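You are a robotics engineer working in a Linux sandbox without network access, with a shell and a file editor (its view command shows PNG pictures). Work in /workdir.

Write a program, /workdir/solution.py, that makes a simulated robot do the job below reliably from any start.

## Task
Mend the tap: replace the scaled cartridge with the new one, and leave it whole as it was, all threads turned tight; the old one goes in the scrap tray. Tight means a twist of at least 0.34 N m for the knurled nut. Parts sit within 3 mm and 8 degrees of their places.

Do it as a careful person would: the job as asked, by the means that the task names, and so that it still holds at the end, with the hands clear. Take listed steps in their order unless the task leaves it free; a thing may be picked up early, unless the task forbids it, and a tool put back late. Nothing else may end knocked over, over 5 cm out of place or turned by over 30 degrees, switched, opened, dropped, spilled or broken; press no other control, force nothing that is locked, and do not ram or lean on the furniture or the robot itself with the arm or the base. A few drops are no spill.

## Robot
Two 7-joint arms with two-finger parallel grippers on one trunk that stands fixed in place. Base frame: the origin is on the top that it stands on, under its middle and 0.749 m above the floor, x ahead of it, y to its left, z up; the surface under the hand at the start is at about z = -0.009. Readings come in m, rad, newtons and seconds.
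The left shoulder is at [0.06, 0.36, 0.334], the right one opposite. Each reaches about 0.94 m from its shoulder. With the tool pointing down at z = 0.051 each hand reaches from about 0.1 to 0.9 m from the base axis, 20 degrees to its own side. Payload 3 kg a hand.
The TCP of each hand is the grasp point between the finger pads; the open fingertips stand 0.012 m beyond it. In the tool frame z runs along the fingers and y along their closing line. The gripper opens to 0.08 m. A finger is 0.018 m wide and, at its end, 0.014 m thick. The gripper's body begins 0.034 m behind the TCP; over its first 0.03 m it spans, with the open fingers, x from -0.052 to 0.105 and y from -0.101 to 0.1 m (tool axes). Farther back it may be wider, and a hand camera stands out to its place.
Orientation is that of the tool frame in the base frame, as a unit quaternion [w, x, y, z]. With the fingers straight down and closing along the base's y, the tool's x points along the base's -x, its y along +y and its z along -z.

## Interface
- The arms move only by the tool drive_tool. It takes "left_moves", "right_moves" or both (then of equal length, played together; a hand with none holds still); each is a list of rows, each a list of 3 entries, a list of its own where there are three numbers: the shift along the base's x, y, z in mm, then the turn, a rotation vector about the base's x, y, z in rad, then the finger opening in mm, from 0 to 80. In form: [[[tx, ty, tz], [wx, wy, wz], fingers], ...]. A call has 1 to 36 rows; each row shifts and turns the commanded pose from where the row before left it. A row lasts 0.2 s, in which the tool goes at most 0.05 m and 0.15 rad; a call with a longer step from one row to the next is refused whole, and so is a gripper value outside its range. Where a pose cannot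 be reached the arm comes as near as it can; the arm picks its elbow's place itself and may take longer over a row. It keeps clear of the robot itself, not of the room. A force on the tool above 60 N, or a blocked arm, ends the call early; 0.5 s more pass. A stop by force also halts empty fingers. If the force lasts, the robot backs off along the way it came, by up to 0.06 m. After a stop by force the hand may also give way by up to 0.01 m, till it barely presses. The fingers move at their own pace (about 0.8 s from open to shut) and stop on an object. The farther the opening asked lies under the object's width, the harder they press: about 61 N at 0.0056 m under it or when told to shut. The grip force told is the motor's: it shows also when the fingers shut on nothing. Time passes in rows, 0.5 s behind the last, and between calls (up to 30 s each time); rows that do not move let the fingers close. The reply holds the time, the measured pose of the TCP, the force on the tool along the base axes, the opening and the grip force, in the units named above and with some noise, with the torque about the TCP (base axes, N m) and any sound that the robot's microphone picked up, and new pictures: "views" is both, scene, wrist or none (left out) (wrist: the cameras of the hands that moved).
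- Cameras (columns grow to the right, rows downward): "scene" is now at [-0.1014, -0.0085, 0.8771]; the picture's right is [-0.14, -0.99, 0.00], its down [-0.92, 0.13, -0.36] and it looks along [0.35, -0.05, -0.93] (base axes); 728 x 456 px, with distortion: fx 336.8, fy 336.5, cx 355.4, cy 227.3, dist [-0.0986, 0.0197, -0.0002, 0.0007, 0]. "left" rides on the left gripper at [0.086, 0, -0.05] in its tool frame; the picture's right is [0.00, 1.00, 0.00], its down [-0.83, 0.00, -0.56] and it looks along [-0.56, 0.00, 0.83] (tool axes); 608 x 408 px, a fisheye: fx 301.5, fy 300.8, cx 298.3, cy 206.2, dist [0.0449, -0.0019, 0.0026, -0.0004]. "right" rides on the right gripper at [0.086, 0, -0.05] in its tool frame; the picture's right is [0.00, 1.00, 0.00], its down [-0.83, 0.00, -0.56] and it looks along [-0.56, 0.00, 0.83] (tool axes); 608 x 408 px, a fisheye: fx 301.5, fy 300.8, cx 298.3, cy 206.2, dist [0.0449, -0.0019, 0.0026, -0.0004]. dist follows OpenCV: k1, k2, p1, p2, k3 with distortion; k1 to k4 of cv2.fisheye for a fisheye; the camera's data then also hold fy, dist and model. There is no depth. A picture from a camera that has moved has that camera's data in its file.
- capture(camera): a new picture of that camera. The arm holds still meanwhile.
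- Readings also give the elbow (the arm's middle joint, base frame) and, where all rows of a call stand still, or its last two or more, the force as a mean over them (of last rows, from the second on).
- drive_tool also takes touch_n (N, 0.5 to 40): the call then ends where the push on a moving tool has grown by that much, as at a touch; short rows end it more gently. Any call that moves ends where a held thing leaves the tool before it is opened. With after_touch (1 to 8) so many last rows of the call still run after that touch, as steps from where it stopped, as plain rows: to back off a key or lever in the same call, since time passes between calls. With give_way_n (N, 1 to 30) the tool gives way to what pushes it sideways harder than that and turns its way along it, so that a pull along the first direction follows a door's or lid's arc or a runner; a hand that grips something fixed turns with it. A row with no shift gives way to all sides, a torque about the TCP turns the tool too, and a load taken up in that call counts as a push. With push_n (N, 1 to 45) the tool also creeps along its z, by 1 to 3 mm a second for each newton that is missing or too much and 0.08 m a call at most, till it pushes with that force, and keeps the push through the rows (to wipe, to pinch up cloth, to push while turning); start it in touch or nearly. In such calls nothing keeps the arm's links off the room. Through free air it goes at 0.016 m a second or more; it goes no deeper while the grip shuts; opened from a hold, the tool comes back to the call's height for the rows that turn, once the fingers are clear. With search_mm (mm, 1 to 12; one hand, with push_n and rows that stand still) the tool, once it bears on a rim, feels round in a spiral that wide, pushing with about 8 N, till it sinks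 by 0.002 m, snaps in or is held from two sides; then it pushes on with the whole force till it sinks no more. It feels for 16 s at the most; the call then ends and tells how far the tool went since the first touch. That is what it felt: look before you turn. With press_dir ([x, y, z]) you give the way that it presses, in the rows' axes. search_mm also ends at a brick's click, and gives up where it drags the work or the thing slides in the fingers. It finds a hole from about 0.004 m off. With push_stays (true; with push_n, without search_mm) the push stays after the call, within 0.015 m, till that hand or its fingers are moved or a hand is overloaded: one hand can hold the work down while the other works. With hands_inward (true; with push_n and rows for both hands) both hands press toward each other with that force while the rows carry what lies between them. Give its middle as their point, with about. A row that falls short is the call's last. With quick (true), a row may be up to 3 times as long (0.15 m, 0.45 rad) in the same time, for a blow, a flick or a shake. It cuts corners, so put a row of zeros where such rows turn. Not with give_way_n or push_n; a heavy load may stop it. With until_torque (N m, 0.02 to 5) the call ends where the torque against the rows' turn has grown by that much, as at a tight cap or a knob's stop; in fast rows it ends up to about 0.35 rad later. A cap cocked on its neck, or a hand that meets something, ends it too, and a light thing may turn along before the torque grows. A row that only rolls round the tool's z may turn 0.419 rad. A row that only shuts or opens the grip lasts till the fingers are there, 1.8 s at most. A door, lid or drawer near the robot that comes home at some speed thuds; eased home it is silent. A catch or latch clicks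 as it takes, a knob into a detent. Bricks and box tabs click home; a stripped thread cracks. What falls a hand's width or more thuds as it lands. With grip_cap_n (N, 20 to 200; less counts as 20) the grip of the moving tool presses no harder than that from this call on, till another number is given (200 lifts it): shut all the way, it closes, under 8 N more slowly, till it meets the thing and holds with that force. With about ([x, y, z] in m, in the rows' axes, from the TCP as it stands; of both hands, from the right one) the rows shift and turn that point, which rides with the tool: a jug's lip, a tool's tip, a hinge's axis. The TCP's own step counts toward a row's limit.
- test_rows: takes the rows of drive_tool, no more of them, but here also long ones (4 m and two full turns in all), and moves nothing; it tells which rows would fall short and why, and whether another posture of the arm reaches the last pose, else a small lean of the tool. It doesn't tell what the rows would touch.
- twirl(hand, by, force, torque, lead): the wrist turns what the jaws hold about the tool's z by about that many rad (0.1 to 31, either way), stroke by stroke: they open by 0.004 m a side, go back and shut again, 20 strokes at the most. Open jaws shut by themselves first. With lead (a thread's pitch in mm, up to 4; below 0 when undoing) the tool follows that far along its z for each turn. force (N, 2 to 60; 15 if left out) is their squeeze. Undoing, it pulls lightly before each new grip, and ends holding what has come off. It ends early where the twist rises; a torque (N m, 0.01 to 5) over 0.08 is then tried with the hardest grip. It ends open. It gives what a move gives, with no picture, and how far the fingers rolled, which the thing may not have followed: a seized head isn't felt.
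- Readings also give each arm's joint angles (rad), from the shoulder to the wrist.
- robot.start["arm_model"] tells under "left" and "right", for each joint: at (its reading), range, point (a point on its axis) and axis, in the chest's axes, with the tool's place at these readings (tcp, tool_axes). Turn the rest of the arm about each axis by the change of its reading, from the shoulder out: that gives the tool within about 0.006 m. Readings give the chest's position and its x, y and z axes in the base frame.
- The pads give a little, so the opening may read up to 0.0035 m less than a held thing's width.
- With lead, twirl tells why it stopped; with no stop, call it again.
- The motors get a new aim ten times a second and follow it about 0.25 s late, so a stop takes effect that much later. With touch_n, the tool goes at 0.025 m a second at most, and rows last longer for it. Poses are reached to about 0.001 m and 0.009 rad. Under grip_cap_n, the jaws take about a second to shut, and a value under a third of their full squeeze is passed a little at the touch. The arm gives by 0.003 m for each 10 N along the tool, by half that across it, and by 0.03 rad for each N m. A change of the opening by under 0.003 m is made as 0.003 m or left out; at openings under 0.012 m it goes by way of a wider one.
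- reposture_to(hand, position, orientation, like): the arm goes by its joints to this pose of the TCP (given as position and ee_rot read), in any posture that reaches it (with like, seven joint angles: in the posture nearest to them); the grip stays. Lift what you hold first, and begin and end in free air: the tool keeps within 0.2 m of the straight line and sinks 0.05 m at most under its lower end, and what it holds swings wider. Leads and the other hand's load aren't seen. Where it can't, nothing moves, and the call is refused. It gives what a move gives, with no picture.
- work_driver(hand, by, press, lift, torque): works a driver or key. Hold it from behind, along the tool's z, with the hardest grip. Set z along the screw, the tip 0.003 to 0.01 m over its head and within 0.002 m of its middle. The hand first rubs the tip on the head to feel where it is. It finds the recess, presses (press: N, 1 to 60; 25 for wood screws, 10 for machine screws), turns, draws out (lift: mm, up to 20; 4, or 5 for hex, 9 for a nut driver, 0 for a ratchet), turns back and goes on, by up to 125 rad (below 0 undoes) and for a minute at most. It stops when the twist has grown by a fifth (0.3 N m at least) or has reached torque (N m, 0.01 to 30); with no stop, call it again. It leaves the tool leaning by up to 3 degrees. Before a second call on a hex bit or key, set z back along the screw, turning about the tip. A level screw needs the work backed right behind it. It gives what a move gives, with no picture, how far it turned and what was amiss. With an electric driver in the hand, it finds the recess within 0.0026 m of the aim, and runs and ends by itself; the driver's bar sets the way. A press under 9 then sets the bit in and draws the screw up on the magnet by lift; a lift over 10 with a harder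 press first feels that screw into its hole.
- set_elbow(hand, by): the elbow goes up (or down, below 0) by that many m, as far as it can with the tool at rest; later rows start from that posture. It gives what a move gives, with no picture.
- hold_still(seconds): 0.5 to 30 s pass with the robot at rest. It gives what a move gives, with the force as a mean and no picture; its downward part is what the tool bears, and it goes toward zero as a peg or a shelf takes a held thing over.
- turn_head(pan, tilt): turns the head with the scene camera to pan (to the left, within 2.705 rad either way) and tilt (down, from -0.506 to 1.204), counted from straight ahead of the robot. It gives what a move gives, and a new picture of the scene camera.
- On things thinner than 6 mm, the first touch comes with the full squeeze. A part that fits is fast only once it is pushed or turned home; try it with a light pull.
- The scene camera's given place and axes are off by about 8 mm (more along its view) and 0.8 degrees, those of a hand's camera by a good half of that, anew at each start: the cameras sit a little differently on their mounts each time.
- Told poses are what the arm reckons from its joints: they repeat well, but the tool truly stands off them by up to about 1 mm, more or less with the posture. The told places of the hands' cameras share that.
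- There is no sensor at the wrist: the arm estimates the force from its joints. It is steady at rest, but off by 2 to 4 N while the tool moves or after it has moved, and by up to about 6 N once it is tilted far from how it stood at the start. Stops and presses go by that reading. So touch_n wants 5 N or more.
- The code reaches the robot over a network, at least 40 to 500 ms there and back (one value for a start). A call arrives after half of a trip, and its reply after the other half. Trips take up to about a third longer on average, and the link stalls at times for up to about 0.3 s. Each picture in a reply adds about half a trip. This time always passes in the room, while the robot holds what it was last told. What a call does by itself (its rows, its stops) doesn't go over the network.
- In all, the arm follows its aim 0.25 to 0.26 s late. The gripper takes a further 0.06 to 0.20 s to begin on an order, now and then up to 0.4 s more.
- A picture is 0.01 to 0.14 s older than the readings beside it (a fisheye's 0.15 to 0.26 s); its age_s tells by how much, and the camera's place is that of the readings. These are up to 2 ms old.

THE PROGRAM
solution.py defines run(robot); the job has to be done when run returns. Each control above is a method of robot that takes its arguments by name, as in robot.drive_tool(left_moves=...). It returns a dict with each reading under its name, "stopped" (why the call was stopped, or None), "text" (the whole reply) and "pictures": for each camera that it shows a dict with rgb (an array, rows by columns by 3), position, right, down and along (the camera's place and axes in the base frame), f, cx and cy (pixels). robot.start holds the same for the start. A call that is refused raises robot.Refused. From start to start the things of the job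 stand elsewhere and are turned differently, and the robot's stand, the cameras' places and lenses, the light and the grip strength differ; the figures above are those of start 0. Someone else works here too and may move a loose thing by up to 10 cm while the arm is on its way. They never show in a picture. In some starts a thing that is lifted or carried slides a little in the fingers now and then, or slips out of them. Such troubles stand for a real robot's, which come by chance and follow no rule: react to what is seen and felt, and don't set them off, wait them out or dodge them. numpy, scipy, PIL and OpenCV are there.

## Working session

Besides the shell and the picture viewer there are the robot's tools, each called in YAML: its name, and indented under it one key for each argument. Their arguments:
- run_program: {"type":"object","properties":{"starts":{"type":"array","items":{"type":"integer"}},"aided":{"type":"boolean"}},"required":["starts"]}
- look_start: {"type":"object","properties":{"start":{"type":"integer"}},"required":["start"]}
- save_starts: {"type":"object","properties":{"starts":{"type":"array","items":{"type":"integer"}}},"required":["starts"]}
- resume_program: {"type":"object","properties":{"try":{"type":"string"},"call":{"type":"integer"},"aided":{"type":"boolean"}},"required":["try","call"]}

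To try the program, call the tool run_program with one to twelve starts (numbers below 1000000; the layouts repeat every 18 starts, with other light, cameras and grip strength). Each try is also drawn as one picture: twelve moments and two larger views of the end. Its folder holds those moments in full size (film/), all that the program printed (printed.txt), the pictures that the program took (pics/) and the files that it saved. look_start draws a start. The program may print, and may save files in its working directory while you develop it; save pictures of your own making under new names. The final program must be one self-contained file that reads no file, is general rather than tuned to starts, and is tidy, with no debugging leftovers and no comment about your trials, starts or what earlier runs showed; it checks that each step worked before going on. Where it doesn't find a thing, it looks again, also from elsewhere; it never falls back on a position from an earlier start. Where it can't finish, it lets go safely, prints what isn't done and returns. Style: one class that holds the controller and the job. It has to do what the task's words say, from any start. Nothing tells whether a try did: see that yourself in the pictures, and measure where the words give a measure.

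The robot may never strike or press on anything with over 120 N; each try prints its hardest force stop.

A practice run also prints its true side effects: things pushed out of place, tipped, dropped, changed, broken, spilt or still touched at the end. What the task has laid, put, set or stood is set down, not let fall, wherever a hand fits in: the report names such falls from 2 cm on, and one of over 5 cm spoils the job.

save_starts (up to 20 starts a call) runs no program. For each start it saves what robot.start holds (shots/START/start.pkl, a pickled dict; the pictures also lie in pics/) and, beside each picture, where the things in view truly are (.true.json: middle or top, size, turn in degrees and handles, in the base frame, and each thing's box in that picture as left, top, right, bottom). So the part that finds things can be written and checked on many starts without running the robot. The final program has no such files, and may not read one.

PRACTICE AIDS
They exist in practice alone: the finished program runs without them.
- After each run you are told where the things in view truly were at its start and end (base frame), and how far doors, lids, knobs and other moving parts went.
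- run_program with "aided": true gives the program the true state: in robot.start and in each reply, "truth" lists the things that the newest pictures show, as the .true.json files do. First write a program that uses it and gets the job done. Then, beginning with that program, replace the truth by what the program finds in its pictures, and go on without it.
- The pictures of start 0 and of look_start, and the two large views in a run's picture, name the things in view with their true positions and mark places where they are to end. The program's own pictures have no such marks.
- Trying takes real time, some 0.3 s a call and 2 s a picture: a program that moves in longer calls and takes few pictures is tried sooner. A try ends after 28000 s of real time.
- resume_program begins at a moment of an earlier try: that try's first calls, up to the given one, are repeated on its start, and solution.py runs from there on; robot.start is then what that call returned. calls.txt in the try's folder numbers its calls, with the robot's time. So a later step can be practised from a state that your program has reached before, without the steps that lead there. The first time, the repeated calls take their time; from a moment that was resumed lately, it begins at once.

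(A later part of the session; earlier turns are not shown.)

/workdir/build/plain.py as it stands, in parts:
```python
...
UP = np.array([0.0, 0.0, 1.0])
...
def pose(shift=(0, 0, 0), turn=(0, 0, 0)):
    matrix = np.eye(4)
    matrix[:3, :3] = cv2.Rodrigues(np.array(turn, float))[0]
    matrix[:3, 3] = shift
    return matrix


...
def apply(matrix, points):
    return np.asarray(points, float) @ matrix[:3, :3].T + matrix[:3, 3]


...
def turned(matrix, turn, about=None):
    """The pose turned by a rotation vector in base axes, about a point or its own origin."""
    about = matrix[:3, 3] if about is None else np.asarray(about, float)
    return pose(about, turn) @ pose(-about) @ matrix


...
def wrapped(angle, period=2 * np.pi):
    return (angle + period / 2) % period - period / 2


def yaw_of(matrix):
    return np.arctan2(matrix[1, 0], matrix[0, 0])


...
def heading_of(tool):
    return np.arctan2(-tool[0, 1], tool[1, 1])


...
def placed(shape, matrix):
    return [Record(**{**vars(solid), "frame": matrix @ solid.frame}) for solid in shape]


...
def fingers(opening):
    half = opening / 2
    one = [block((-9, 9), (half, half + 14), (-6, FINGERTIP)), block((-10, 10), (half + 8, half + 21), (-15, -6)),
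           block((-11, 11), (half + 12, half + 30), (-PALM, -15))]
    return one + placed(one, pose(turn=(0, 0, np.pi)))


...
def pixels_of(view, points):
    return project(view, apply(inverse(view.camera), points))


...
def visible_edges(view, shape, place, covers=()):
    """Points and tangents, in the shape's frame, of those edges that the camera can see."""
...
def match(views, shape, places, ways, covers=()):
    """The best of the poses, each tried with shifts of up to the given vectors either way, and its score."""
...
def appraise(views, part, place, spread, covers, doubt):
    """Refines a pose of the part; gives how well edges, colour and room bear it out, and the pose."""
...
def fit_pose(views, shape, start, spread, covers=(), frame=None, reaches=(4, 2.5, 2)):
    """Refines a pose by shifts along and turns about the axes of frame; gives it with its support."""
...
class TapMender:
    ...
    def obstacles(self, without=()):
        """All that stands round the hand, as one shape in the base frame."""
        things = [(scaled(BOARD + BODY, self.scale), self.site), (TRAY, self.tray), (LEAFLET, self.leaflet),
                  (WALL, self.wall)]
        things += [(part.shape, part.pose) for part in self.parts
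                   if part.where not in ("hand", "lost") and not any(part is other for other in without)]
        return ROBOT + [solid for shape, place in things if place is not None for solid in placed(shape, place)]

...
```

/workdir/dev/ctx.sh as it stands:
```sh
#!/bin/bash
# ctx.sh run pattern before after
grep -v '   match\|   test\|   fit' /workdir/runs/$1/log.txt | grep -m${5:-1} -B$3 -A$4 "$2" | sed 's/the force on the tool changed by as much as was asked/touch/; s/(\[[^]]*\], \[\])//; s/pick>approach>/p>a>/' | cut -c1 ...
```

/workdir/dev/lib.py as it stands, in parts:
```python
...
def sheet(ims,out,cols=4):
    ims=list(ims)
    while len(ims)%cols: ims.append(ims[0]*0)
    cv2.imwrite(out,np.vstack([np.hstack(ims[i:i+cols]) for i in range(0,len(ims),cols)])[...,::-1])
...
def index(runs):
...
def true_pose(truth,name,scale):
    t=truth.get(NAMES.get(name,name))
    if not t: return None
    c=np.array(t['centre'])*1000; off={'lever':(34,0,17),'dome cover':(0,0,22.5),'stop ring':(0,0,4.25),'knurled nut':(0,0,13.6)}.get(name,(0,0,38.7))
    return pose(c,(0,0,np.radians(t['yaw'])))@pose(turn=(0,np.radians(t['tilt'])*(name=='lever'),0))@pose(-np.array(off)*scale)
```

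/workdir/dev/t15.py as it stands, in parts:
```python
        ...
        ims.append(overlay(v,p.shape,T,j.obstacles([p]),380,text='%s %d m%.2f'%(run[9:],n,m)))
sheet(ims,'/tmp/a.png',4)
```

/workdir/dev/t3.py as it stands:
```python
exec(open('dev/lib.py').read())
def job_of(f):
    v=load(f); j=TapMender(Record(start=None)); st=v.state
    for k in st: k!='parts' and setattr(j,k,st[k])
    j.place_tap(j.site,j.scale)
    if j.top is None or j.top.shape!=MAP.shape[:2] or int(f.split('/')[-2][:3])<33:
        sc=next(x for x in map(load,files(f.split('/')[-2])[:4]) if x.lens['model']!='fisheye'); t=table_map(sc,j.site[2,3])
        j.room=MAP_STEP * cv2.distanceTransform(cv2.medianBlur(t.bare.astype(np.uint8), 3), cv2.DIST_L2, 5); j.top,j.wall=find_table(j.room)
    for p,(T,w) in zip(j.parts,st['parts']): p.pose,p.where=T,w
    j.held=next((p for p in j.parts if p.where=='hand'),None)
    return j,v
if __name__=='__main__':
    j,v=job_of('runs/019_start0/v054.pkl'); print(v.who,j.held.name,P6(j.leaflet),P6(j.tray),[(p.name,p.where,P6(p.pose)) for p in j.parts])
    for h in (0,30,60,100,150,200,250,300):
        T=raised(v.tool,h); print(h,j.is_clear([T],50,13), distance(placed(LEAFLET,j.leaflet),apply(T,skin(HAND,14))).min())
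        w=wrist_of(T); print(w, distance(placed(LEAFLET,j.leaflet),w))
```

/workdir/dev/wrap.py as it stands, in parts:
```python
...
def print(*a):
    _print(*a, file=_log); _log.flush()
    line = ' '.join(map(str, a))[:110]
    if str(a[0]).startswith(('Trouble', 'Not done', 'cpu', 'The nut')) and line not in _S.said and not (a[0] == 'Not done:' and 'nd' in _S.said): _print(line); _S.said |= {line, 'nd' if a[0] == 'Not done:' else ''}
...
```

```bash
cd /workdir; dev/ctx.sh 039_start36 'missed the dome' 12 40; echo;  dev/ctx.sh 039_start38 'stopped 9 mm' 22 22
```

```text
 719.1 straighten_arm>travel [195.6, 38.0, 370.3] h116.2 l0.2 F[0.4, 0.3, -1.3] Tz-0.05 w57.3 
 721.5 straighten_arm>align_arm [195.2, 37.8, 370.5] h116.4 l0.1 F[1.0, 2.3, -2.0] Tz-0.02 w57.3 
 727.6 approach>go_above>travel [523.3, -401.9, 89.4] h30.1 l0.1 F[-0.5, 0.5, -2.1] Tz0.09 w75.2 
 728.6 approach>look [523.2, -401.7, 89.7] h30.1 l0.1 F[-0.6, 0.7, -2.3] Tz0.09 w75.2 
   SEE ground v[50] dome cover 0.56 [523.7, -400.4, 13.2] l0 ('TRUE', [0.523, -0.4, 0.013], 0)
 730.1 pick>move [523.2, -399.9, 77.2] h30.1 l0.1 F[-0.6, 1.4, -1.1] Tz0.07 w75.2 
 734.4 pick>lower>move [523.5, -399.9, 23.2] h30.1 l0.4 F[1.2, 0.3, -1.8] Tz-0.11 w75.2 
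 737.2 pick>set_fingers [523.5, -399.8, 23.3] h30.1 l0.5 F[1.2, 0.4, -1.5] Tz-0.10 w46.2 
   grip force 16.3
 738.2 pick>look [523.5, -399.8, 23.3] h30.1 l0.5 F[1.1, 0.3, -1.7] Tz-0.10 w46.0 
 739.5 pick>set_fingers [523.5, -399.8, 23.2] h30.1 l0.5 F[1.3, 0.2, -1.8] Tz-0.11 w75.0 
 741.4 pick>rise>move [522.8, -399.6, 85.1] h30.0 l0.5 F[-0.6, 0.9, -2.2] Tz-0.09 w75.0 
Trouble: the fingers missed the dome cover
 743.9 approach>go_above>travel [525.0, -400.8, 85.7] h70.1 l0.4 F[0.4, 1.7, -1.0] Tz-0.02 w75.0 
 745.0 approach>look [524.9, -400.8, 85.6] h70.0 l0.2 F[1.0, 1.9, -1.5] Tz-0.01 w75.0 
   SEE ground v[52] dome cover 0.55 [523.7, -400.4, 13.1] l0 ('TRUE', [0.523, -0.4, 0.013], 0)
   SEE ground v[52] lever 0.47 [427.1, -367.6, 5.9] l0 ('TRUE', [0.396, -0.379, 0.008], 0)
 748.8 pick>move [523.1, -400.8, 77.9] h70.0 l0.3 F[-0.3, -0.7, -1.7] Tz0.15 w75.0 
 753.4 pick>lower>move [523.9, -400.2, 22.7] h70.0 l0.2 F[0.1, 1.7, -0.3] Tz0.12 w75.0 
 755.5 pick>set_fingers [523.9, -400.2, 22.8] h70.0 l0.2 F[0.1, 1.7, -0.2] Tz0.11 w47.8 
   grip force 13.7
 756.5 pick>look [523.9, -400.2, 22.8] h70.0 l0.2 F[0.1, 1.7, -0.2] Tz0.12 w46.2 
 757.8 pick>set_fingers [523.9, -400.1, 22.8] h70.0 l0.2 F[-0.1, 1.7, -0.3] Tz0.11 w75.2 
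 759.8 pick>rise>move [522.9, -399.9, 84.9] h70.0 l0.2 F[0.1, 1.3, -1.6] Tz-0.13 w75.2 
Trouble: the fingers missed the dome cover
 766.0 approach>go_above>travel [195.0, 38.2, 178.2] h56.1 l0.2 F[0.8, 2.3, -2.3] Tz0.09 w75.2 
 767.0 approach>look [195.0, 38.0, 178.3] h56.1 l0.2 F[0.8, 2.4, -2.4] Tz0.08 w75.2 
   SEE tap v[54] dome cover 0.16 [196.6, 40.0, 105.8] l2 ('TRUE', [0.524, -0.4, 0.013], 0)
 774.5 approach>search>lookouts>travel [211.1, 36.6, 253.0] h167.8 l20.3 F[0.3, 0.5, -2.3] Tz-0.03 w80.0 
 775.5 approach>search>lookouts>look [211.4, 36.6, 253.0] h167.7 l20.3 F[0.4, 0.6, -2.3] Tz-0.03 w80.0 
   SEE ground v[55] dome cover 0.20 [210.7, -267.2, 15.8] l90 ('TRUE', [0.524, -0.4, 0.013], 0)
 780.2 approach>search>lookouts>travel [189.7, 26.1, 252.7] h64.4 l19.8 F[1.1, -1.1, -2.1] Tz-0.08 w80.0 
 781.1 approach>search>lookouts>look [189.5, 25.9, 252.7] h64.6 l19.8 F[0.4, -0.4, -1.9] Tz-0.04 w80.0 
   SEE ground v[56] dome cover 0.12 [313.1, -217.5, 15.7] l90 ('TRUE', [0.524, -0.4, 0.013], 0)
   SEE ground v[56] dome cover 0.41 [425.9, -348.9, 15.8] l90 ('TRUE', [0.524, -0.4, 0.013], 0)
 791.5 approach>go_above>travel [426.7, -353.6, 80.5] h-87.3 l19.9 F[-0.6, -1.3, -2.5] Tz0.11 w76.0 
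 792.5 approach>look [426.6, -353.3, 80.7] h-87.3 l19.9 F[-1.4, -1.5, -2.8] Tz0.14 w76.0 
   SEE ground v[56, 57] dome cover 0.01 [415.0, -338.1, 12.9] l180 ('TRUE', [0.524, -0.4, 0.013], 0)
   SEE ground v[57] dome cover 0.50 [524.4, -400.5, 13.1] l0 ('TRUE', [0.524, -0.4, 0.013], 0)
   SEE ground v[57] dome cover 0.49 [524.4, -400.5, 13.1] l0 ('TRUE', [0.524, -0.4, 0.013], 0)
 800.2 approach>go_above>travel [525.3, -400.2, 85.4] h-27.5 l0.3 F[-0.9, 2.7, -1.9] Tz0.08 w76.0 
 801.3 approach>look [525.2, -400.5, 85.6] h-27.5 l0.2 F[-0.9, 2.6, -1.9] Tz0.07 w76.0 
   SEE ground v[57, 58] dome cover 0.58 [524.1, -400.4, 13.3] l0 ('TRUE', [0.524, -0.4, 0.013], 0)
 803.8 pick>move [524.0, -400.4, 77.2] h-27.5 l0.3 F[-2.6, 0.2, -0.6] Tz0.08 w76.0 
 808.2 pick>lower>move [523.7, -400.2, 24.1] h-27.5 l0.2 F[0.8, 1.0, -2.1] Tz0.15 w76.0 
 811.0 pick>set_fingers [523.6, -400.0, 23.9] h-27.5 l0.2 F[0.8, 1.0, -2.1] Tz0.15 w46.0 
   grip force 17.2
 812.0 pick>look [523.6, -400.0, 23.9] h-27.5 l0.2 F[0.9, 1.0, -2.0] Tz0.15 w45.5 
 813.4 pick>set_fingers [523.6, -400.0, 23.9] h-27.5 l0.2 F[0.8, 1.0, -2.2] Tz0.15 w75.5 
 815.5 pick>rise>move [523.5, -400.2, 85.2] h-27.5 l0.2 F[-0.7, 1.3, -1.9] Tz-0.17 w75.5 
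Trouble: the fingers missed the dome cover
 821.3 straighten_arm>travel [195.7, 39.1, 370.2] h116.2 l0.3 F[1.3, 1.3, -0.4] Tz-0.09 w75.5 
 826.1 straighten_arm>align_arm [195.8, 39.6, 370.6] h116.2 l0.0 F[0.2, 1.9, -2.6] Tz-0.08 w75.5 

   SEE ground v[32] old cartridge 0.52 [214.6, -155.9, 40.7] l0 ('TRUE', [0.214, -0.156, 0.04], 0)
 419.9 set_down>look [215.9, -154.3, 129.9] h140.0 l11.6 F[0.1, 0.0, -1.2] Tz0.09 w34.3 
Done: put the old cartridge in the scrap tray
 424.5 straighten_arm>travel [230.4, 62.6, 374.0] h112.8 l0.5 F[0.3, 0.5, -0.4] Tz-0.02 w34.3 
 427.2 straighten_arm>align_arm [230.2, 62.5, 373.8] h112.8 l0.8 F[0.1, 0.9, -0.4] Tz0.13 w34.3 
 431.1 approach>go_above>travel [248.3, 230.5, 125.4] h148.6 l0.3 F[0.9, 1.0, 1.1] Tz0.12 w34.3 
 432.3 approach>look [248.4, 230.4, 125.5] h148.5 l0.3 F[0.8, 1.0, 1.0] Tz0.12 w34.3 
   SEE ground v[34] new cartridge 0.57 [249.2, 232.0, 36.6] l0 ('TRUE', [0.249, 0.232, 0.036], 0)
 434.2 pick>move [249.7, 231.6, 116.3] h142.6 l0.3 F[0.1, -0.2, 1.0] Tz0.11 w34.3 
 438.9 pick>lower>move [249.4, 231.3, 60.7] h142.7 l0.4 F[0.7, 0.5, 0.5] Tz-0.05 w34.3 
 440.5 pick>set_fingers [249.4, 231.2, 60.8] h142.7 l0.4 F[0.5, 0.4, 0.6] Tz-0.05 w10.5 
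   grip force 48.2
 441.6 pick>look [249.4, 231.2, 60.8] h142.7 l0.4 F[0.5, 0.4, 0.6] Tz-0.05 w10.5 
 443.8 pick>take>rise>move [249.2, 231.5, 77.0] h142.7 l0.4 F[-0.7, 0.6, -0.9] Tz-0.08 w10.5 
 445.1 lift_clear>rise>move [249.6, 231.3, 90.1] h142.7 l0.4 F[0.2, 0.4, -0.7] Tz-0.05 w10.5 
 451.6 insert>carry_over>travel [230.7, 63.3, 194.7] h8.8 l0.5 F[-0.2, 0.9, -1.4] Tz0.05 w10.5 
 452.7 insert>carry_over>look [230.7, 63.3, 194.6] h8.8 l0.5 F[-0.3, 0.9, -1.3] Tz0.05 w10.5 
   GRIP new cartridge moved [-0. -0.  0.] turned [ 0.  0. -0.]
 454.3 insert>move [229.6, 63.4, 186.9] h8.3 l0.5 F[0.6, -0.4, -0.6] Tz0.22 w10.5 
 458.7 insert>lower>move [230.1, 63.5, 158.5] h8.3 l0.5 F[-0.2, 0.9, 0.3] Tz0.04 w10.5 ['stopped in row 17 : touch']
 460.2 insert>lower>move [230.0, 63.5, 158.5] h8.3 l0.5 F[-0.8, 0.8, 0.9] Tz0.03 w10.5 ['stopped in row 3 : touch']
 465.8 insert [230.8, 60.5, 159.3] h9.4 l1.6 F[-0.6, 1.0, 1.0] Tz-0.01 w10.5 ['the right tool went since the first touch: [0.0006, -0.0032, 0.0009]', 'stopped in row 3 : it sank and bears again, or is
Trouble: the new cartridge stopped 9 mm over its seat
 467.4 lift_clear>rise>move [230.5, 61.0, 193.4] h9.4 l1.6 F[-0.6, -0.1, 0.2] Tz0.14 w10.5 
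 473.5 insert>carry_over>travel [232.7, 63.4, 193.8] h-171.6 l0.5 F[-0.6, 1.1, -0.6] Tz0.02 w10.5 
 474.6 insert>carry_over>look [232.7, 63.3, 193.8] h-171.9 l0.5 F[-0.5, 1.1, -0.8] Tz0.02 w10.5 
   GRIP new cartridge moved [0. 0. 0.] turned [-0.  0. -0.]
 476.3 insert>move [231.8, 62.9, 187.5] h-164.9 l0.9 F[-0.7, 0.5, -0.3] Tz0.02 w10.5 
 480.7 insert>lower>move [231.8, 63.5, 158.6] h-165.5 l0.6 F[-0.1, 0.3, 1.1] Tz-0.01 w10.5 ['stopped in row 17 : touch']
 482.2 insert>lower>move [231.7, 63.3, 158.6] h-165.5 l0.6 F[0.0, 1.1, 0.1] Tz0.06 w10.5 ['stopped in row 3 : touch']
 498.1 insert [232.1, 63.2, 158.4] h-165.8 l0.7 F[-0.4, 0.1, -0.5] Tz0.04 w10.5 ['the right tool went since the first touch: [0.0002, -0.0005, -0.0002]', 'stopped in row 3 : the force on the tool pass
Trouble* 498 insert stopped in row 3 : the force on the tool passed its limit at 60 N (the readings are from after the stop)
Trouble: the new cartridge stopped 8 mm over its seat
 499.6 lift_clear>rise>move [232.1, 63.2, 194.1] h-165.8 l0.7 F[0.2, 1.7, -0.2] Tz0.07 w10.5 
 506.0 insert>carry_over>travel [230.0, 63.4, 193.8] h8.4 l0.5 F[0.8, 0.4, -1.6] Tz0.11 w10.5 
 507.1 insert>carry_over>look [229.8, 63.4, 193.8] h8.5 l0.4 F[0.8, 0.4, -1.7] Tz0.10 w10.5 
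   GRIP new cartridge moved [ 0.  0. -0.] turned [-0.  0.  0.]
 508.8 insert>move [229.9, 64.3, 188.1] h2.2 l0.6 F[1.4, 1.6, 0.6] Tz0.08 w10.5 
 513.4 insert>lower>move [230.7, 63.7, 158.6] h2.7 l0.6 F[-0.2, 0.7, -0.3] Tz0.08 w10.5 ['stopped in row 18 : touch']
 515.1 insert>lower>move [230.7, 63.7, 158.6] h2.6 l0.7 F[0.7, 0.0, 1.5] Tz0.12 w10.5 ['stopped in row 3 : touch']
 520.1 insert [230.9, 61.2, 158.9] h3.3 l1.7 F[1.0, 1.3, -0.7] Tz-0.16 w10.5 ['the right tool went since the first touch: [0.0001, -0.0026, 0.0006]', 'stopped in row 3 : it sank and bears again, or is
Trouble: the new cartridge stopped 8 mm over its seat
 521.6 lift_clear>rise>move [230.8, 60.7, 193.6] h3.3 l1.7 F[1.1, 0.8, -0.5] Tz0.16 w10.5 
 526.8 set_down>carry_over>travel [509.0, -351.6, 120.7] h20.0 l0.2 F[1.2, 0.4, 0.4] Tz0.06 w10.5 
 528.0 set_down>carry_over>look [508.9, -351.4, 121.0] h20.0 l0.2 F[1.1, 0.4, 0.3] Tz0.06 w10.5 
```

```bash
cd /workdir && grep -c 'cartridge stopped' runs/03[3-9]*/log.txt | grep -v ':0'; grep 'new cartridge' runs/039_start38/log.txt | head -40 | cut -c1-170;  grep 'new cartridge' runs/039_start45/log.txt | head -24 | cut -c1-170; cat dev/t16.py; cat dev/crops.py; grep -h -A1 'SEE.*dome' runs/03[3589]*/log.txt >/dev/null; for f in runs/03[359]*/log.txt; do grep 'pick>set_fingers' -A1 $f | grep -B1 'grip force [12][0-9]\.' | grep -o 'w[45][0-9.]*' | tr '\n' ' '; echo -n '| '; done
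```

```text
runs/039_start38/log.txt:4
runs/039_start45/log.txt:4
   match v1 new cartridge 0.41 [246.0, 230.0, -3.7, 64.6, 0.0]
   match v1 new cartridge 0.40 [246.0, 230.0, -3.7, 64.6, 0.0]
   fit v1 new cartridge 0.51 [247.9, 229.9, -3.7, 58.6, 0.0] ('TRUE', [0.249, 0.232, 0.036], -0.006, 142.0, 0)
   match v1 new cartridge 0.42 [247.9, 229.9, -2.7, 58.6, 0.0]
   SEE ground v[1] new cartridge 0.50 [247.9, 229.9, 38.2] l0 ('TRUE', [0.249, 0.232, 0.036], 0)
   match v34 new cartridge 0.50 [249.5, 231.5, -5.6, -129.5, 0.0]
   match v34 new cartridge 0.49 [249.5, 231.5, -5.6, -129.5, 0.0]
   fit v34 new cartridge 0.63 [249.1, 232.1, -5.6, -127.4, 0.1] ('TRUE', [0.249, 0.232, 0.036], -0.006, 142.0, 0)
   match v34 new cartridge 0.49 [249.1, 232.1, -5.6, -127.4, 0.1]
   SEE ground v[34] new cartridge 0.57 [249.2, 232.0, 36.6] l0 ('TRUE', [0.249, 0.232, 0.036], 0)
   match v36 new cartridge 0.55 [231.5, 62.9, 128.2, 98.6, 0.1]
   fit v36 new cartridge 0.57 [231.4, 63.4, 128.1, 98.6, 0.1] ('TRUE', [0.232, 0.063, 0.17], 0.128, 9.0, 0)
   match v36 new cartridge 0.55 [231.5, 62.9, 128.2, 98.6, 0.1]
   fit v36 new cartridge 0.57 [231.5, 63.4, 128.1, 98.6, 0.1] ('TRUE', [0.232, 0.063, 0.17], 0.128, 9.0, 0)
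   match v36 new cartridge 0.57 [233.1, 63.2, 125.6, 98.7, 2.9]
   fit v36 new cartridge 0.53 [232.0, 63.5, 125.4, 98.7, 4.1] ('TRUE', [0.232, 0.063, 0.17], 0.128, 9.0, 0)
   GRIP new cartridge moved [-0. -0.  0.] turned [ 0.  0. -0.]
Trouble: the new cartridge stopped 9 mm over its seat
   match v37 new cartridge 0.47 [231.9, 63.5, 127.4, -81.9, 0.2]
   fit v37 new cartridge 0.55 [231.9, 62.9, 127.5, -81.9, 0.2] ('TRUE', [0.232, 0.063, 0.17], 0.127, -172.0, 1)
   match v37 new cartridge 0.47 [231.9, 63.5, 127.4, -81.9, 0.2]
   fit v37 new cartridge 0.55 [231.9, 62.9, 127.6, -81.9, 0.2] ('TRUE', [0.232, 0.063, 0.17], 0.127, -172.0, 1)
   match v37 new cartridge 0.52 [230.3, 63.3, 124.8, -81.9, 2.9]
   fit v37 new cartridge 0.50 [231.4, 62.8, 125.0, -81.9, 3.8] ('TRUE', [0.232, 0.063, 0.17], 0.127, -172.0, 1)
   GRIP new cartridge moved [0. 0. 0.] turned [-0.  0. -0.]
Trouble: the new cartridge stopped 8 mm over its seat
   match v38 new cartridge 0.53 [230.7, 63.2, 127.4, 98.4, 0.2]
   fit v38 new cartridge 0.54 [230.3, 63.5, 127.5, 98.4, 0.2] ('TRUE', [0.23, 0.063, 0.17], 0.127, 9.0, 0)
   match v38 new cartridge 0.53 [230.7, 63.2, 127.4, 98.4, 0.2]
   fit v38 new cartridge 0.55 [230.2, 63.5, 127.6, 98.4, 0.2] ('TRUE', [0.23, 0.063, 0.17], 0.127, 9.0, 0)
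   match v38 new cartridge 0.55 [231.1, 63.2, 126.1, 98.4, 2.8]
   fit v38 new cartridge 0.54 [230.0, 63.7, 125.6, 98.4, 4.5] ('TRUE', [0.23, 0.063, 0.17], 0.127, 9.0, 0)
   GRIP new cartridge moved [ 0.  0. -0.] turned [-0.  0.  0.]
Trouble: the new cartridge stopped 8 mm over its seat
   match v39 new cartridge 0.52 [510.2, -351.7, 54.6, 109.8, 0.5]
   fit v39 new cartridge 0.60 [509.7, -351.5, 55.0, 109.8, 0.4] ('TRUE', [0.509, -0.351, 0.097], 0.055, 20.0, 0)
   match v39 new cartridge 0.52 [510.2, -351.7, 54.6, 109.8, 0.5]
   fit v39 new cartridge 0.61 [509.6, -351.5, 55.2, 109.8, 0.4] ('TRUE', [0.509, -0.351, 0.097], 0.055, 20.0, 0)
   match v39 new cartridge 0.53 [509.0, -352.2, 55.9, 109.8, 0.5]
   fit v39 new cartridge 0.63 [509.3, -351.5, 55.9, 109.8, 0.9] ('TRUE', [0.509, -0.351, 0.097], 0.055, 20.0, 0)
   match v1 new cartridge 0.39 [272.0, 262.0, -3.6, 50.6, 0.0]
   match v1 new cartridge 0.39 [272.0, 262.0, -3.6, 50.6, 0.0]
   fit v1 new cartridge 0.64 [272.2, 261.1, -3.6, 47.7, 0.0] ('TRUE', [0.27, 0.258, 0.035], -0.005, 139.0, 0)
   match v1 new cartridge 0.40 [272.2, 261.1, -4.6, 47.7, 0.0]
   SEE ground v[1] new cartridge 0.55 [272.2, 261.1, 35.8] l0 ('TRUE', [0.27, 0.258, 0.035], 0)
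   match v1 new cartridge 0.27 [214.0, -132.0, 0.4, 93.6, 0.0]
   match v1 new cartridge 0.24 [206.0, -124.0, 0.4, 93.6, 0.0]
   fit v1 new cartridge 0.24 [203.1, -120.9, 0.4, 90.2, 0.0] ('TRUE', [0.27, 0.258, 0.035], -0.005, 139.0, 0)
   match v1 new cartridge 0.24 [203.1, -120.9, 1.4, 90.2, 0.0]
   SEE ground v[1] new cartridge -0.09 [203.0, -120.9, 39.8] l0 ('TRUE', [0.27, 0.258, 0.035], 0)
   match v1 new cartridge 0.12 [56.0, 38.0, -3.6, 76.4, 0.0]
   match v1 new cartridge 0.09 [60.0, 30.0, -3.6, 76.4, 0.0]
   fit v1 new cartridge 0.06 [61.5, 31.3, -3.6, 76.2, 0.0] ('TRUE', [0.27, 0.258, 0.035], -0.005, 139.0, 0)
   match v1 new cartridge 0.00 [61.5, 31.3, -2.6, 76.2, 0.0]
   SEE ground v[1] new cartridge 0.03 [61.5, 31.3, 35.8] l0 ('TRUE', [0.27, 0.258, 0.035], 0)
   match v34 new cartridge 0.46 [269.0, 257.9, -5.5, 56.3, 0.0]
   match v34 new cartridge 0.45 [269.0, 257.9, -5.5, 56.3, 0.0]
   fit v34 new cartridge 0.63 [270.1, 257.8, -5.5, 51.5, 0.2] ('TRUE', [0.27, 0.258, 0.035], -0.005, 139.0, 0)
   match v34 new cartridge 0.47 [270.1, 257.8, -5.5, 51.5, 0.2]
   SEE ground v[34] new cartridge 0.56 [270.1, 257.7, 34.2] l0 ('TRUE', [0.27, 0.258, 0.035], 0)
   match v36 new cartridge 0.43 [251.2, 127.5, 121.8, 92.9, 0.5]
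   fit v36 new cartridge 0.55 [251.2, 127.6, 121.6, 92.9, 0.5] ('TRUE', [0.251, 0.127, 0.161], 0.121, -177.0, 0)
   match v36 new cartridge 0.43 [251.2, 127.5, 122.0, 92.9, 0.5]
   fit v36 new cartridge 0.55 [251.1, 127.6, 121.4, 92.9, 0.5] ('TRUE', [0.251, 0.127, 0.161], 0.121, -177.0, 0)
# normal sightings (upright, on table/tap) with attempt 0 and 1: merit and error
__name__='x'
exec(open('dev/t3.py').read())
R={}
for run in sys.argv[1:]:
    for d in index([run]):
        if not d['part'] or d['tool'] is None or d['who'][-1] not in ('approach','leave'): continue
        t=d['truth'].get(NAMES.get(d['part'],d['part']))
        if not t or t['tilt']>4: continue
        j,v=job_of(d['f']); p=j.parts[ORDER.index(d['part'])]; T0=true_pose(d['truth'],p.name,j.scale)
        if apart(T0,p.pose)>14: continue
        row=[]
        for j.attempt in (0,1):
            m,T=j.fit_on_tap(p,[v]) if p.where=='tap' else j.fit_on_ground(p,[v],middle_of(p),16)
            row+=[m,apart(T,T0),np.degrees(lean_of(T))]
        R.setdefault((p.name,p.where=='tap'),[]).append(row)
for k in sorted(R):
    a=np.array(R[k]); print(k,len(a),'merit',np.percentile(a[:,0],[0,10,50]),'err',np.percentile(a[:,1],[50,100]),'att1 err',a[:,4].max().round(1),'lean',a[:,5].max().round())
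# crops.py run name n0 n1 ... : crops round the true part
exec(open('dev/lib.py').read())
ims=[]
for spec in sys.argv[1:]:
    run,name,ns=spec.split(':')
    for n in map(int,ns.split(',')):
        v=load(f'runs/{run}/v{n:03d}.pkl'); t=v.truth.get(NAMES.get(name,name))
        if not t: continue
        c=np.array(t['centre'])*1000; p=pixels_of(v,c[None])[0]; k=-2.0*np.linalg.norm(c-v.camera[:3,3])/200
        A=np.array([[k,0,150-k*p[0]],[0,k,150-k*p[1]]]); im=cv2.warpAffine(np.asarray(v.lens['rgb']),A,(300,300),flags=cv2.INTER_CUBIC)
        cv2.putText(im,f"{run[9:]} v{n} {name[:7]} t{t['tilt']} z{c[2]:.0f}",(2,12),0,0.45,(255,255,0),1,cv2.LINE_AA); ims.append(im)
sheet(ims,'/tmp/crops.png',5)
w53.6 w52.6 | w52.0 w51.2 | w52.8 w50.2 | w54.3 w52.4 | w55.8 w54.0 | w51.0 w48.4 | w52.8 w50.2 | w51.7 w49.0 | w56.1 w53.5 | w52.7 w49.0 | w52.3 w50.2 | w53.8 | w51.1 w49.8 | w53.9 w52.6 | w54.5 w51.6 | w52.2 w51.4 | w52.7 w52.4 | w57.0 w51.4 w54.8 | w52.7 w50.9 | w51.2 w46.2 w47.8 w46.0 w46.0 w47.5 w46.2 w46.0 w46.2 w46.5 w46.0 w47.8 w46.7 | w52.3 w51.1 | w56.9 w53.4 | w52.8 w50.5 w47.5 w50.0 | w52.5 w50.7 | w54.1 w54.1 | w51.1 w49.1 | w53.8 w51.2 | w54.3 w51.5 | w52.9 w52.0 | w54.3 w52.1 | w52.0 w48.4 | 
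```

```bash
cd /workdir && cat > dev/t17.py <<'E'
# new cartridge yaw: merit of right vs 90-degree-wrong hypothesis
__name__='x'
exec(open('dev/t3.py').read())
ims=[]
for run in sys.argv[1:]:
    for d in index([run]):
        if d['part']!='new cartridge' or d['tool'] is None or d['who'][-1] not in ('approach','carry_over'): continue
        t=d['truth'].get('new cartridge')
        if not t or t['tilt']>4: continue
        j,v=job_of(d['f']); p=j.new; T0=true_pose(d['truth'],p.name,j.scale)
        cov=j.obstacles([p]); row=[]
        for a in (0,np.pi/2):
            T,s=fit_pose([v],p.shape,turned(T0,a*UP),(3,3,0.3,.003,.003,.1),cov); sc,_=match([v],p.shape,[T],[UP],cov); row+=[sc,s]
            if a==0: 
                P=visible_edges(v,p.shape,T,cov)[0]; q=pixels_of(v,apply(T,P)); c=(q.min(0)+q.max(0))/2; size=250; k=-size/((q.max(0)-q.min(0)).max()+20)
                A=np.array([[k,0,size/2-k*c[0]],[0,k,size/2-k*c[1]]]); im=cv2.warpAffine(np.asarray(v.lens['rgb']),A,(size,size),flags=cv2.INTER_CUBIC)
                cv2.putText(im,run[9:]+d['f'][-8:-4]+' %.0f'%np.degrees(wrapped(heading_of(v.tool)-yaw_of(T0),np.pi)),(2,12),0,0.45,(255,255,0),1); ims.append(im)
        print(run,d['f'][-8:-4],d['who'][-1],'rel %4.0f'%np.degrees(wrapped(heading_of(v.tool)-yaw_of(T0),np.pi)),np.array(row),'%.3f %.3f'%(row[0]-row[2],row[1]-row[3]))
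sheet(ims[:24],'/tmp/a.png',6)
E
python3 dev/t17.py 039_start{36,37,38,39,40,41,42,45}
```

```text
039_start36 v034 approach rel  -21 [0.57 0.69 0.54 0.69] 0.028 0.004
039_start36 v035 approach rel    1 [0.52 0.65 0.51 0.63] 0.010 0.021
039_start36 v037 carry_over rel    0 [0.55 0.58 0.52 0.53] 0.036 0.048
039_start37 v035 approach rel  -63 [0.61 0.71 0.61 0.68] 0.004 0.036
039_start37 v036 approach rel   90 [0.63 0.67 0.62 0.64] 0.014 0.030
039_start37 v038 carry_over rel  -90 [0.58 0.65 0.53 0.59] 0.045 0.056
039_start38 v034 approach rel    6 [0.51 0.64 0.49 0.62] 0.015 0.017
039_start38 v036 carry_over rel   -0 [0.6  0.62 0.57 0.57] 0.023 0.049
039_start38 v037 carry_over rel    0 [0.53 0.63 0.5  0.55] 0.032 0.075
039_start38 v038 carry_over rel   -1 [0.59 0.64 0.57 0.59] 0.024 0.056
039_start38 v039 carry_over rel   -0 [0.59 0.7  0.55 0.64] 0.036 0.059
039_start38 v042 approach rel   -0 [0.56 0.62 0.56 0.58] 0.007 0.036
039_start38 v044 carry_over rel   -1 [0.56 0.5  0.53 0.46] 0.030 0.046
039_start38 v045 carry_over rel   -0 [0.56 0.6  0.53 0.54] 0.033 0.066
039_start39 v043 approach rel   89 [0.62 0.67 0.6  0.63] 0.021 0.038
039_start39 v045 carry_over rel   90 [0.58 0.62 0.53 0.57] 0.047 0.043
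039_start40 v034 approach rel  -83 [0.66 0.66 0.63 0.61] 0.030 0.046
039_start40 v035 approach rel   89 [0.65 0.66 0.63 0.63] 0.018 0.029
039_start40 v037 carry_over rel   90 [0.66 0.7  0.61 0.67] 0.045 0.031
039_start41 v034 approach rel  -57 [0.62 0.75 0.61 0.7 ] 0.017 0.049
039_start41 v035 approach rel   -0 [0.59 0.72 0.58 0.68] 0.011 0.036
039_start41 v037 carry_over rel   -0 [0.61 0.67 0.59 0.61] 0.022 0.067
039_start42 v034 approach rel  -89 [0.62 0.68 0.59 0.65] 0.033 0.027
039_start42 v036 carry_over rel   90 [0.59 0.64 0.55 0.6 ] 0.036 0.036
039_start42 v039 approach rel   -1 [0.58 0.69 0.56 0.67] 0.017 0.017
039_start42 v041 carry_over rel    0 [0.61 0.64 0.56 0.58] 0.048 0.061
039_start45 v034 approach rel   -1 [0.47 0.64 0.46 0.64] 0.007 0.007
039_start45 v036 carry_over rel   -0 [0.5  0.61 0.45 0.56] 0.053 0.052
039_start45 v037 carry_over rel   -0 [0.52 0.62 0.47 0.56] 0.052 0.062
039_start45 v038 carry_over rel   -0 [0.55 0.67 0.52 0.64] 0.024 0.031
039_start45 v039 carry_over rel    0 [0.54 0.64 0.51 0.6 ] 0.025 0.036
039_start45 v042 approach rel   -0 [0.51 0.66 0.5  0.63] 0.011 0.030
039_start45 v044 carry_over rel    0 [0.59 0.6  0.56 0.54] 0.027 0.060
039_start45 v045 carry_over rel   -0 [0.58 0.59 0.55 0.53] 0.031 0.057
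```

View /tmp/a.png

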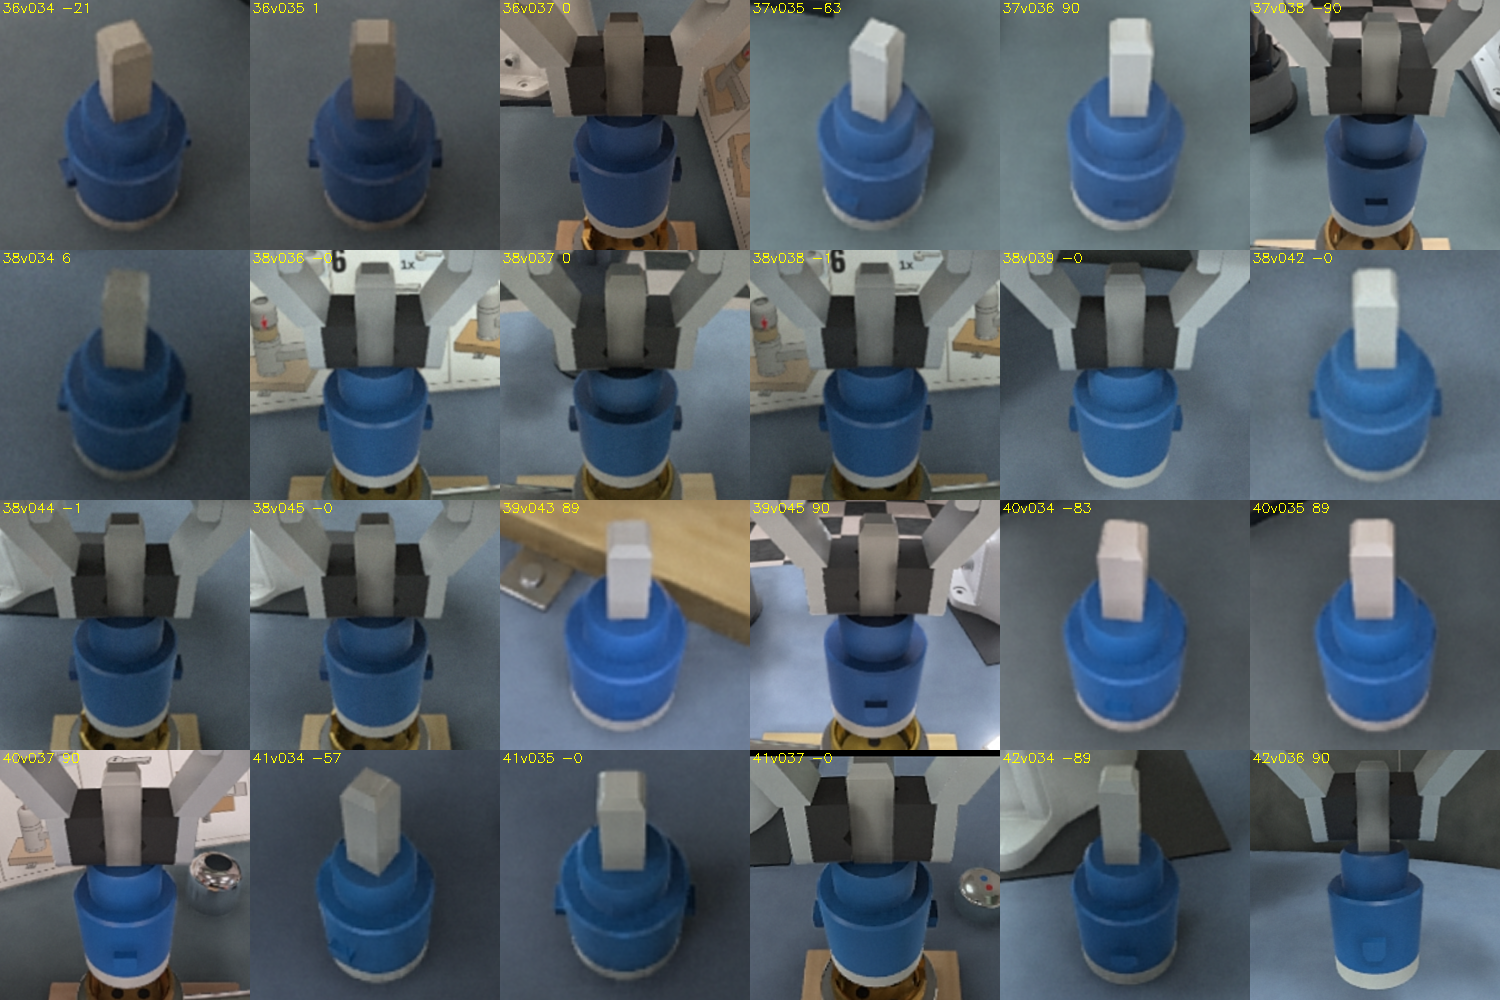

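```bash
cd /workdir && cat > /tmp/t.py <<'E'
__name__='x'
exec(open('dev/t3.py').read())
R=[]
for run in sorted(os.path.basename(r) for r in glob.glob('runs/03[359]_*')):
    for d in index([run]):
        if d['part']!='new cartridge' or d['tool'] is None or d['who'][-1] not in ('carry_over',): continue
        t=d['truth'].get('new cartridge')
        if not t or t['tilt']>4: continue
        j,v=job_of(d['f']); p=j.new; T0=true_pose(d['truth'],p.name,j.scale); T=v.tool@j.grip.in_hand
        if abs(wrapped(yaw_of(T)-yaw_of(T0),np.pi))>0.7: T=T@pose(turn=np.pi/2*UP)
        Ts=[T,T@pose(turn=np.pi/2*UP)]
        a=[match([v],p.shape,[X],[UP])[0] for X in Ts]
        b=[appraise([v],p,X,(.5,.5,.5,.002,.002,.002),placed(fingers(v.opening),v.tool),0)[0] for X in Ts]
        R.append((a[0]-a[1],b[0]-b[1]))
R=np.array(R); print(len(R),np.sort(R[:,0]).round(3).tolist(),np.sort(R[:,1]).round(3).tolist())
E
python3 /tmp/t.py; dev/ctx.sh 039_start43 'Trouble\* 692' 14 26
```

```text
 664.4 insert>lower>move [255.5, 78.8, 124.0] h88.4 l0.1 F[0.7, -0.9, 1.5] Tz0.13 w53.8 ['stopped in row 5 : touch']
 670.4 insert [255.7, 79.5, 123.9] h88.4 l0.4 F[0.0, -2.0, 2.0] Tz0.09 w53.8 ['the right tool went since the first touch: [-0.0002, 0.0004, 0.0002]', 'stopped in row 3 : it sank and bears again, or is
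 671.5 insert>leave>let_go>set_fingers [255.7, 79.5, 123.7] h88.4 l0.4 F[-0.4, -2.0, 1.4] Tz0.10 w77.7 
 672.3 insert>leave>look [255.7, 79.6, 123.8] h88.4 l0.4 F[-0.3, -2.0, 1.3] Tz0.11 w77.7 
   SEE tap v[54] dome cover 0.62 [255.9, 79.1, 111.5] l0 ('TRUE', [0.255, 0.079, 0.112], 0)
 674.4 insert>leave>rise>move [254.8, 79.6, 185.4] h88.4 l0.4 F[0.7, -0.1, 0.6] Tz0.04 w77.7 
 675.3 insert>leave>look [254.9, 79.6, 185.2] h88.4 l0.4 F[0.6, -0.2, 0.7] Tz0.05 w77.7 
   SEE tap v[55] dome cover 0.73 [255.9, 79.5, 111.3] l0 ('TRUE', [0.255, 0.079, 0.112], 0)
 679.6 insert>press_dome>set_fingers [254.8, 79.6, 185.7] h88.4 l0.4 F[2.2, -1.1, -0.5] Tz0.08 w25.5 
 684.6 insert>press_dome>lower>move [255.6, 79.8, 148.1] h88.4 l0.1 F[0.5, -2.1, 2.4] Tz0.25 w25.5 ['stopped in row 21 : touch']
 686.8 insert>press_dome [255.8, 80.2, 147.6] h88.4 l0.3 F[-4.8, -10.9, 24.9] Tz0.22 w25.5 
 689.0 insert>press_dome [256.0, 80.4, 146.9] h88.4 l0.2 F[-6.2, -11.9, 36.3] Tz0.20 w25.5 
 691.3 insert>press_dome [255.7, 79.7, 146.2] h88.4 l0.3 F[-7.5, -17.8, 44.7] Tz0.19 w25.5 ['heard: snap']
 692.3 insert>press_dome>rise>move [256.0, 80.5, 146.9] h88.4 l0.1 F[0.5, -2.6, 3.0] Tz0.20 w25.5 ['stopped in row 2 : the force on the tool passed its limit at 67 N (the readings are from after the s
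Trouble* 692 insert>press_dome>rise>move stopped in row 2 : the force on the tool passed its limit at 67 N (the readings are from after the stop)
Trouble: the hand was stopped on its way up
 695.2 approach>go_above>travel [256.6, 78.7, 185.2] h138.2 l0.1 F[0.4, -2.1, -1.7] Tz0.02 w78.3 
 696.0 approach>look [256.1, 78.3, 185.5] h138.1 l0.2 F[-1.1, -1.4, -2.0] Tz0.02 w78.3 
   SEE tap v[56] dome cover 0.58 [255.6, 78.9, 110.9] l0 ('TRUE', [0.255, 0.078, 0.111], 0)
 699.7 pick>move [255.1, 79.2, 177.4] h137.9 l0.2 F[0.4, -2.5, 1.2] Tz0.02 w78.3 
 704.0 pick>lower>move [255.8, 79.4, 123.5] h138.4 l0.4 F[0.5, -2.6, 1.0] Tz0.15 w78.3 
 706.0 pick>set_fingers [255.3, 78.9, 123.4] h138.4 l0.6 F[1.4, -5.7, 3.0] Tz0.10 w53.8 
   grip force 36.3
 706.8 pick>look [255.3, 79.0, 123.4] h138.4 l0.6 F[1.0, -6.0, 3.4] Tz0.09 w53.8 
 708.4 pick>take>rise>move [255.6, 79.4, 139.6] h138.3 l0.5 F[1.5, -2.0, -0.4] Tz0.21 w53.8 ['heard: pop']
 710.2 lift_clear>rise>move [255.2, 79.9, 211.6] h138.4 l0.5 F[2.2, -1.2, -1.2] Tz0.20 w53.8 
 711.4 insert>carry_over>travel [256.1, 78.4, 210.6] h138.4 l0.5 F[0.4, -3.3, -1.4] Tz0.20 w53.8 
 712.2 insert>carry_over>look [256.0, 78.5, 210.7] h138.4 l0.5 F[0.5, -3.2, -1.4] Tz0.20 w53.8 
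   GRIP dome cover moved [-0. -0.  0.] turned [-0.  0.  0.]
 713.3 insert>move [255.1, 78.8, 205.0] h138.4 l0.5 F[0.7, -2.6, 0.6] Tz0.17 w53.8 
 721.2 insert>lower>move [255.9, 79.2, 133.3] h138.4 l0.5 F[1.7, -0.9, 1.4] Tz0.27 w53.8 
 723.0 insert>lower>move [255.4, 79.0, 124.6] h138.4 l0.5 F[0.1, -1.9, 1.4] Tz0.19 w53.8 ['stopped in row 5 : touch']
 728.4 insert [255.9, 78.5, 124.5] h137.9 l0.5 F[-0.9, -2.1, 6.2] Tz0.10 w53.8 ['the right tool went since the first touch: [0.0004, -0.0006, 0.0]', 'stopped in row 3 : it sank and bears again, or is 
 729.4 insert>leave>let_go>set_fingers [255.9, 78.5, 124.5] h137.9 l0.5 F[1.3, -1.4, 0.4] Tz0.11 w78.0 
 730.2 insert>leave>look [255.9, 78.5, 124.6] h137.9 l0.5 F[1.3, -1.4, 0.5] Tz0.11 w78.0 
   SEE tap v[59] dome cover 0.60 [255.6, 78.8, 111.6] l0 ('TRUE', [0.256, 0.078, 0.112], 0)
 735.2 insert>leave>rise>move [255.4, 78.4, 186.1] h137.9 l0.5 F[1.2, -2.5, 0.0] Tz0.21 w78.0 
 736.1 insert>leave>look [255.4, 78.5, 185.9] h137.9 l0.5 F[1.1, -2.6, -0.1] Tz0.21 w78.0 
   SEE tap v[60] dome cover 0.56 [255.9, 78.9, 111.3] l0 ('TRUE', [0.256, 0.078, 0.112], 0)
 741.8 insert>press_dome>set_fingers [255.4, 78.5, 185.8] h137.9 l0.5 F[1.1, -2.5, 0.1] Tz0.22 w25.0 
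 746.7 insert>press_dome>lower>move [255.5, 78.8, 147.9] h137.9 l0.3 F[0.9, -1.7, 1.6] Tz0.21 w25.0 ['stopped in row 21 : touch']Traceback (most recent call last):
  File "/tmp/t.py", line 9, in <module>
    j,v=job_of(d['f']); p=j.new; T0=true_pose(d['truth'],p.name,j.scale); T=v.tool@j.grip.in_hand
                                                                                   ^^^^^^^^^^^^^^
AttributeError: 'NoneType' object has no attribute 'in_hand'
```

```bash
cd /workdir && for f in runs/03[3589]*/log.txt; do grep 'heard: snap' $f | sed 's/^ *[0-9.]* //; s/\[[0-9., -]*\] h.*F/F/; s/Tz.*//' | tr '\n' ' '; echo; done | grep . | sort | awk '{print $1,$4, $5, $8}' | tr '\n' ';'; sed -i "s/runs\/03\[359\]_/runs\/03[589]_/; s/j,v=job_of(d\['f'\]); p=j.new;/j,v=job_of(d['f']); p=j.new\n        if not hasattr(j.grip,'in_hand'): continue\n        pass;/" /tmp/t.py; python3 /tmp/t.py
```

```text
insert 0.9]  ;insert 2.1]  ;insert 0.9]  ;insert 0.0]  ;insert -1.1]  ;insert 1.4]  ;insert -1.8]  ;insert 0.5]  ;insert 3.2]  ;insert 2.3]  ;insert 0.9]  ;insert -1.4]  ;insert 1.1]  ;insert>lower>move -1.4]  ;insert>lower>move -2.3]  ;insert>lower>move -2.3]  ;insert>lower>move -0.5]  ;insert>press_dome -0.2]  ;insert>press_dome 0.3]  ;insert>press_dome 24.7]  ;insert>press_dome 33.6]  ;insert>press_dome 34.3]  ;insert>press_dome 35.6]  ;insert>press_dome 35.2]  ;insert>press_dome 23.9]  ;insert>press_dome 24.6]  ;insert>press_dome 25.7]  ;insert>press_dome 34.3]  ;insert>press_dome 36.8]  ;insert>press_dome 36.7]  ;insert>press_dome 23.1]  ;insert>press_dome 24.9]  ;insert>press_dome 44.7] insert>press_dome 45.2];insert>press_dome 33.7]  ;insert>press_dome 4.3]  ;32 [0.009, 0.015, 0.021, 0.021, 0.022, 0.023, 0.024, 0.026, 0.026, 0.027, 0.029, 0.029, 0.032, 0.033, 0.035, 0.036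, 0.036, 0.037, 0.038, 0.039, 0.04, 0.042, 0.042, 0.042, 0.043, 0.043, 0.044, 0.044, 0.044, 0.048, 0.05, 0.054] [0.022, 0.022, 0.026, 0.027, 0.029, 0.033, 0.034, 0.037, 0.039, 0.039, 0.039, 0.041, 0.041, 0.041, 0.042, 0.043, 0.043, 0.044, 0.046, 0.046, 0.046, 0.047, 0.047, 0.048, 0.05, 0.051, 0.053, 0.056, 0.058, 0.058, 0.059, 0.061]
```

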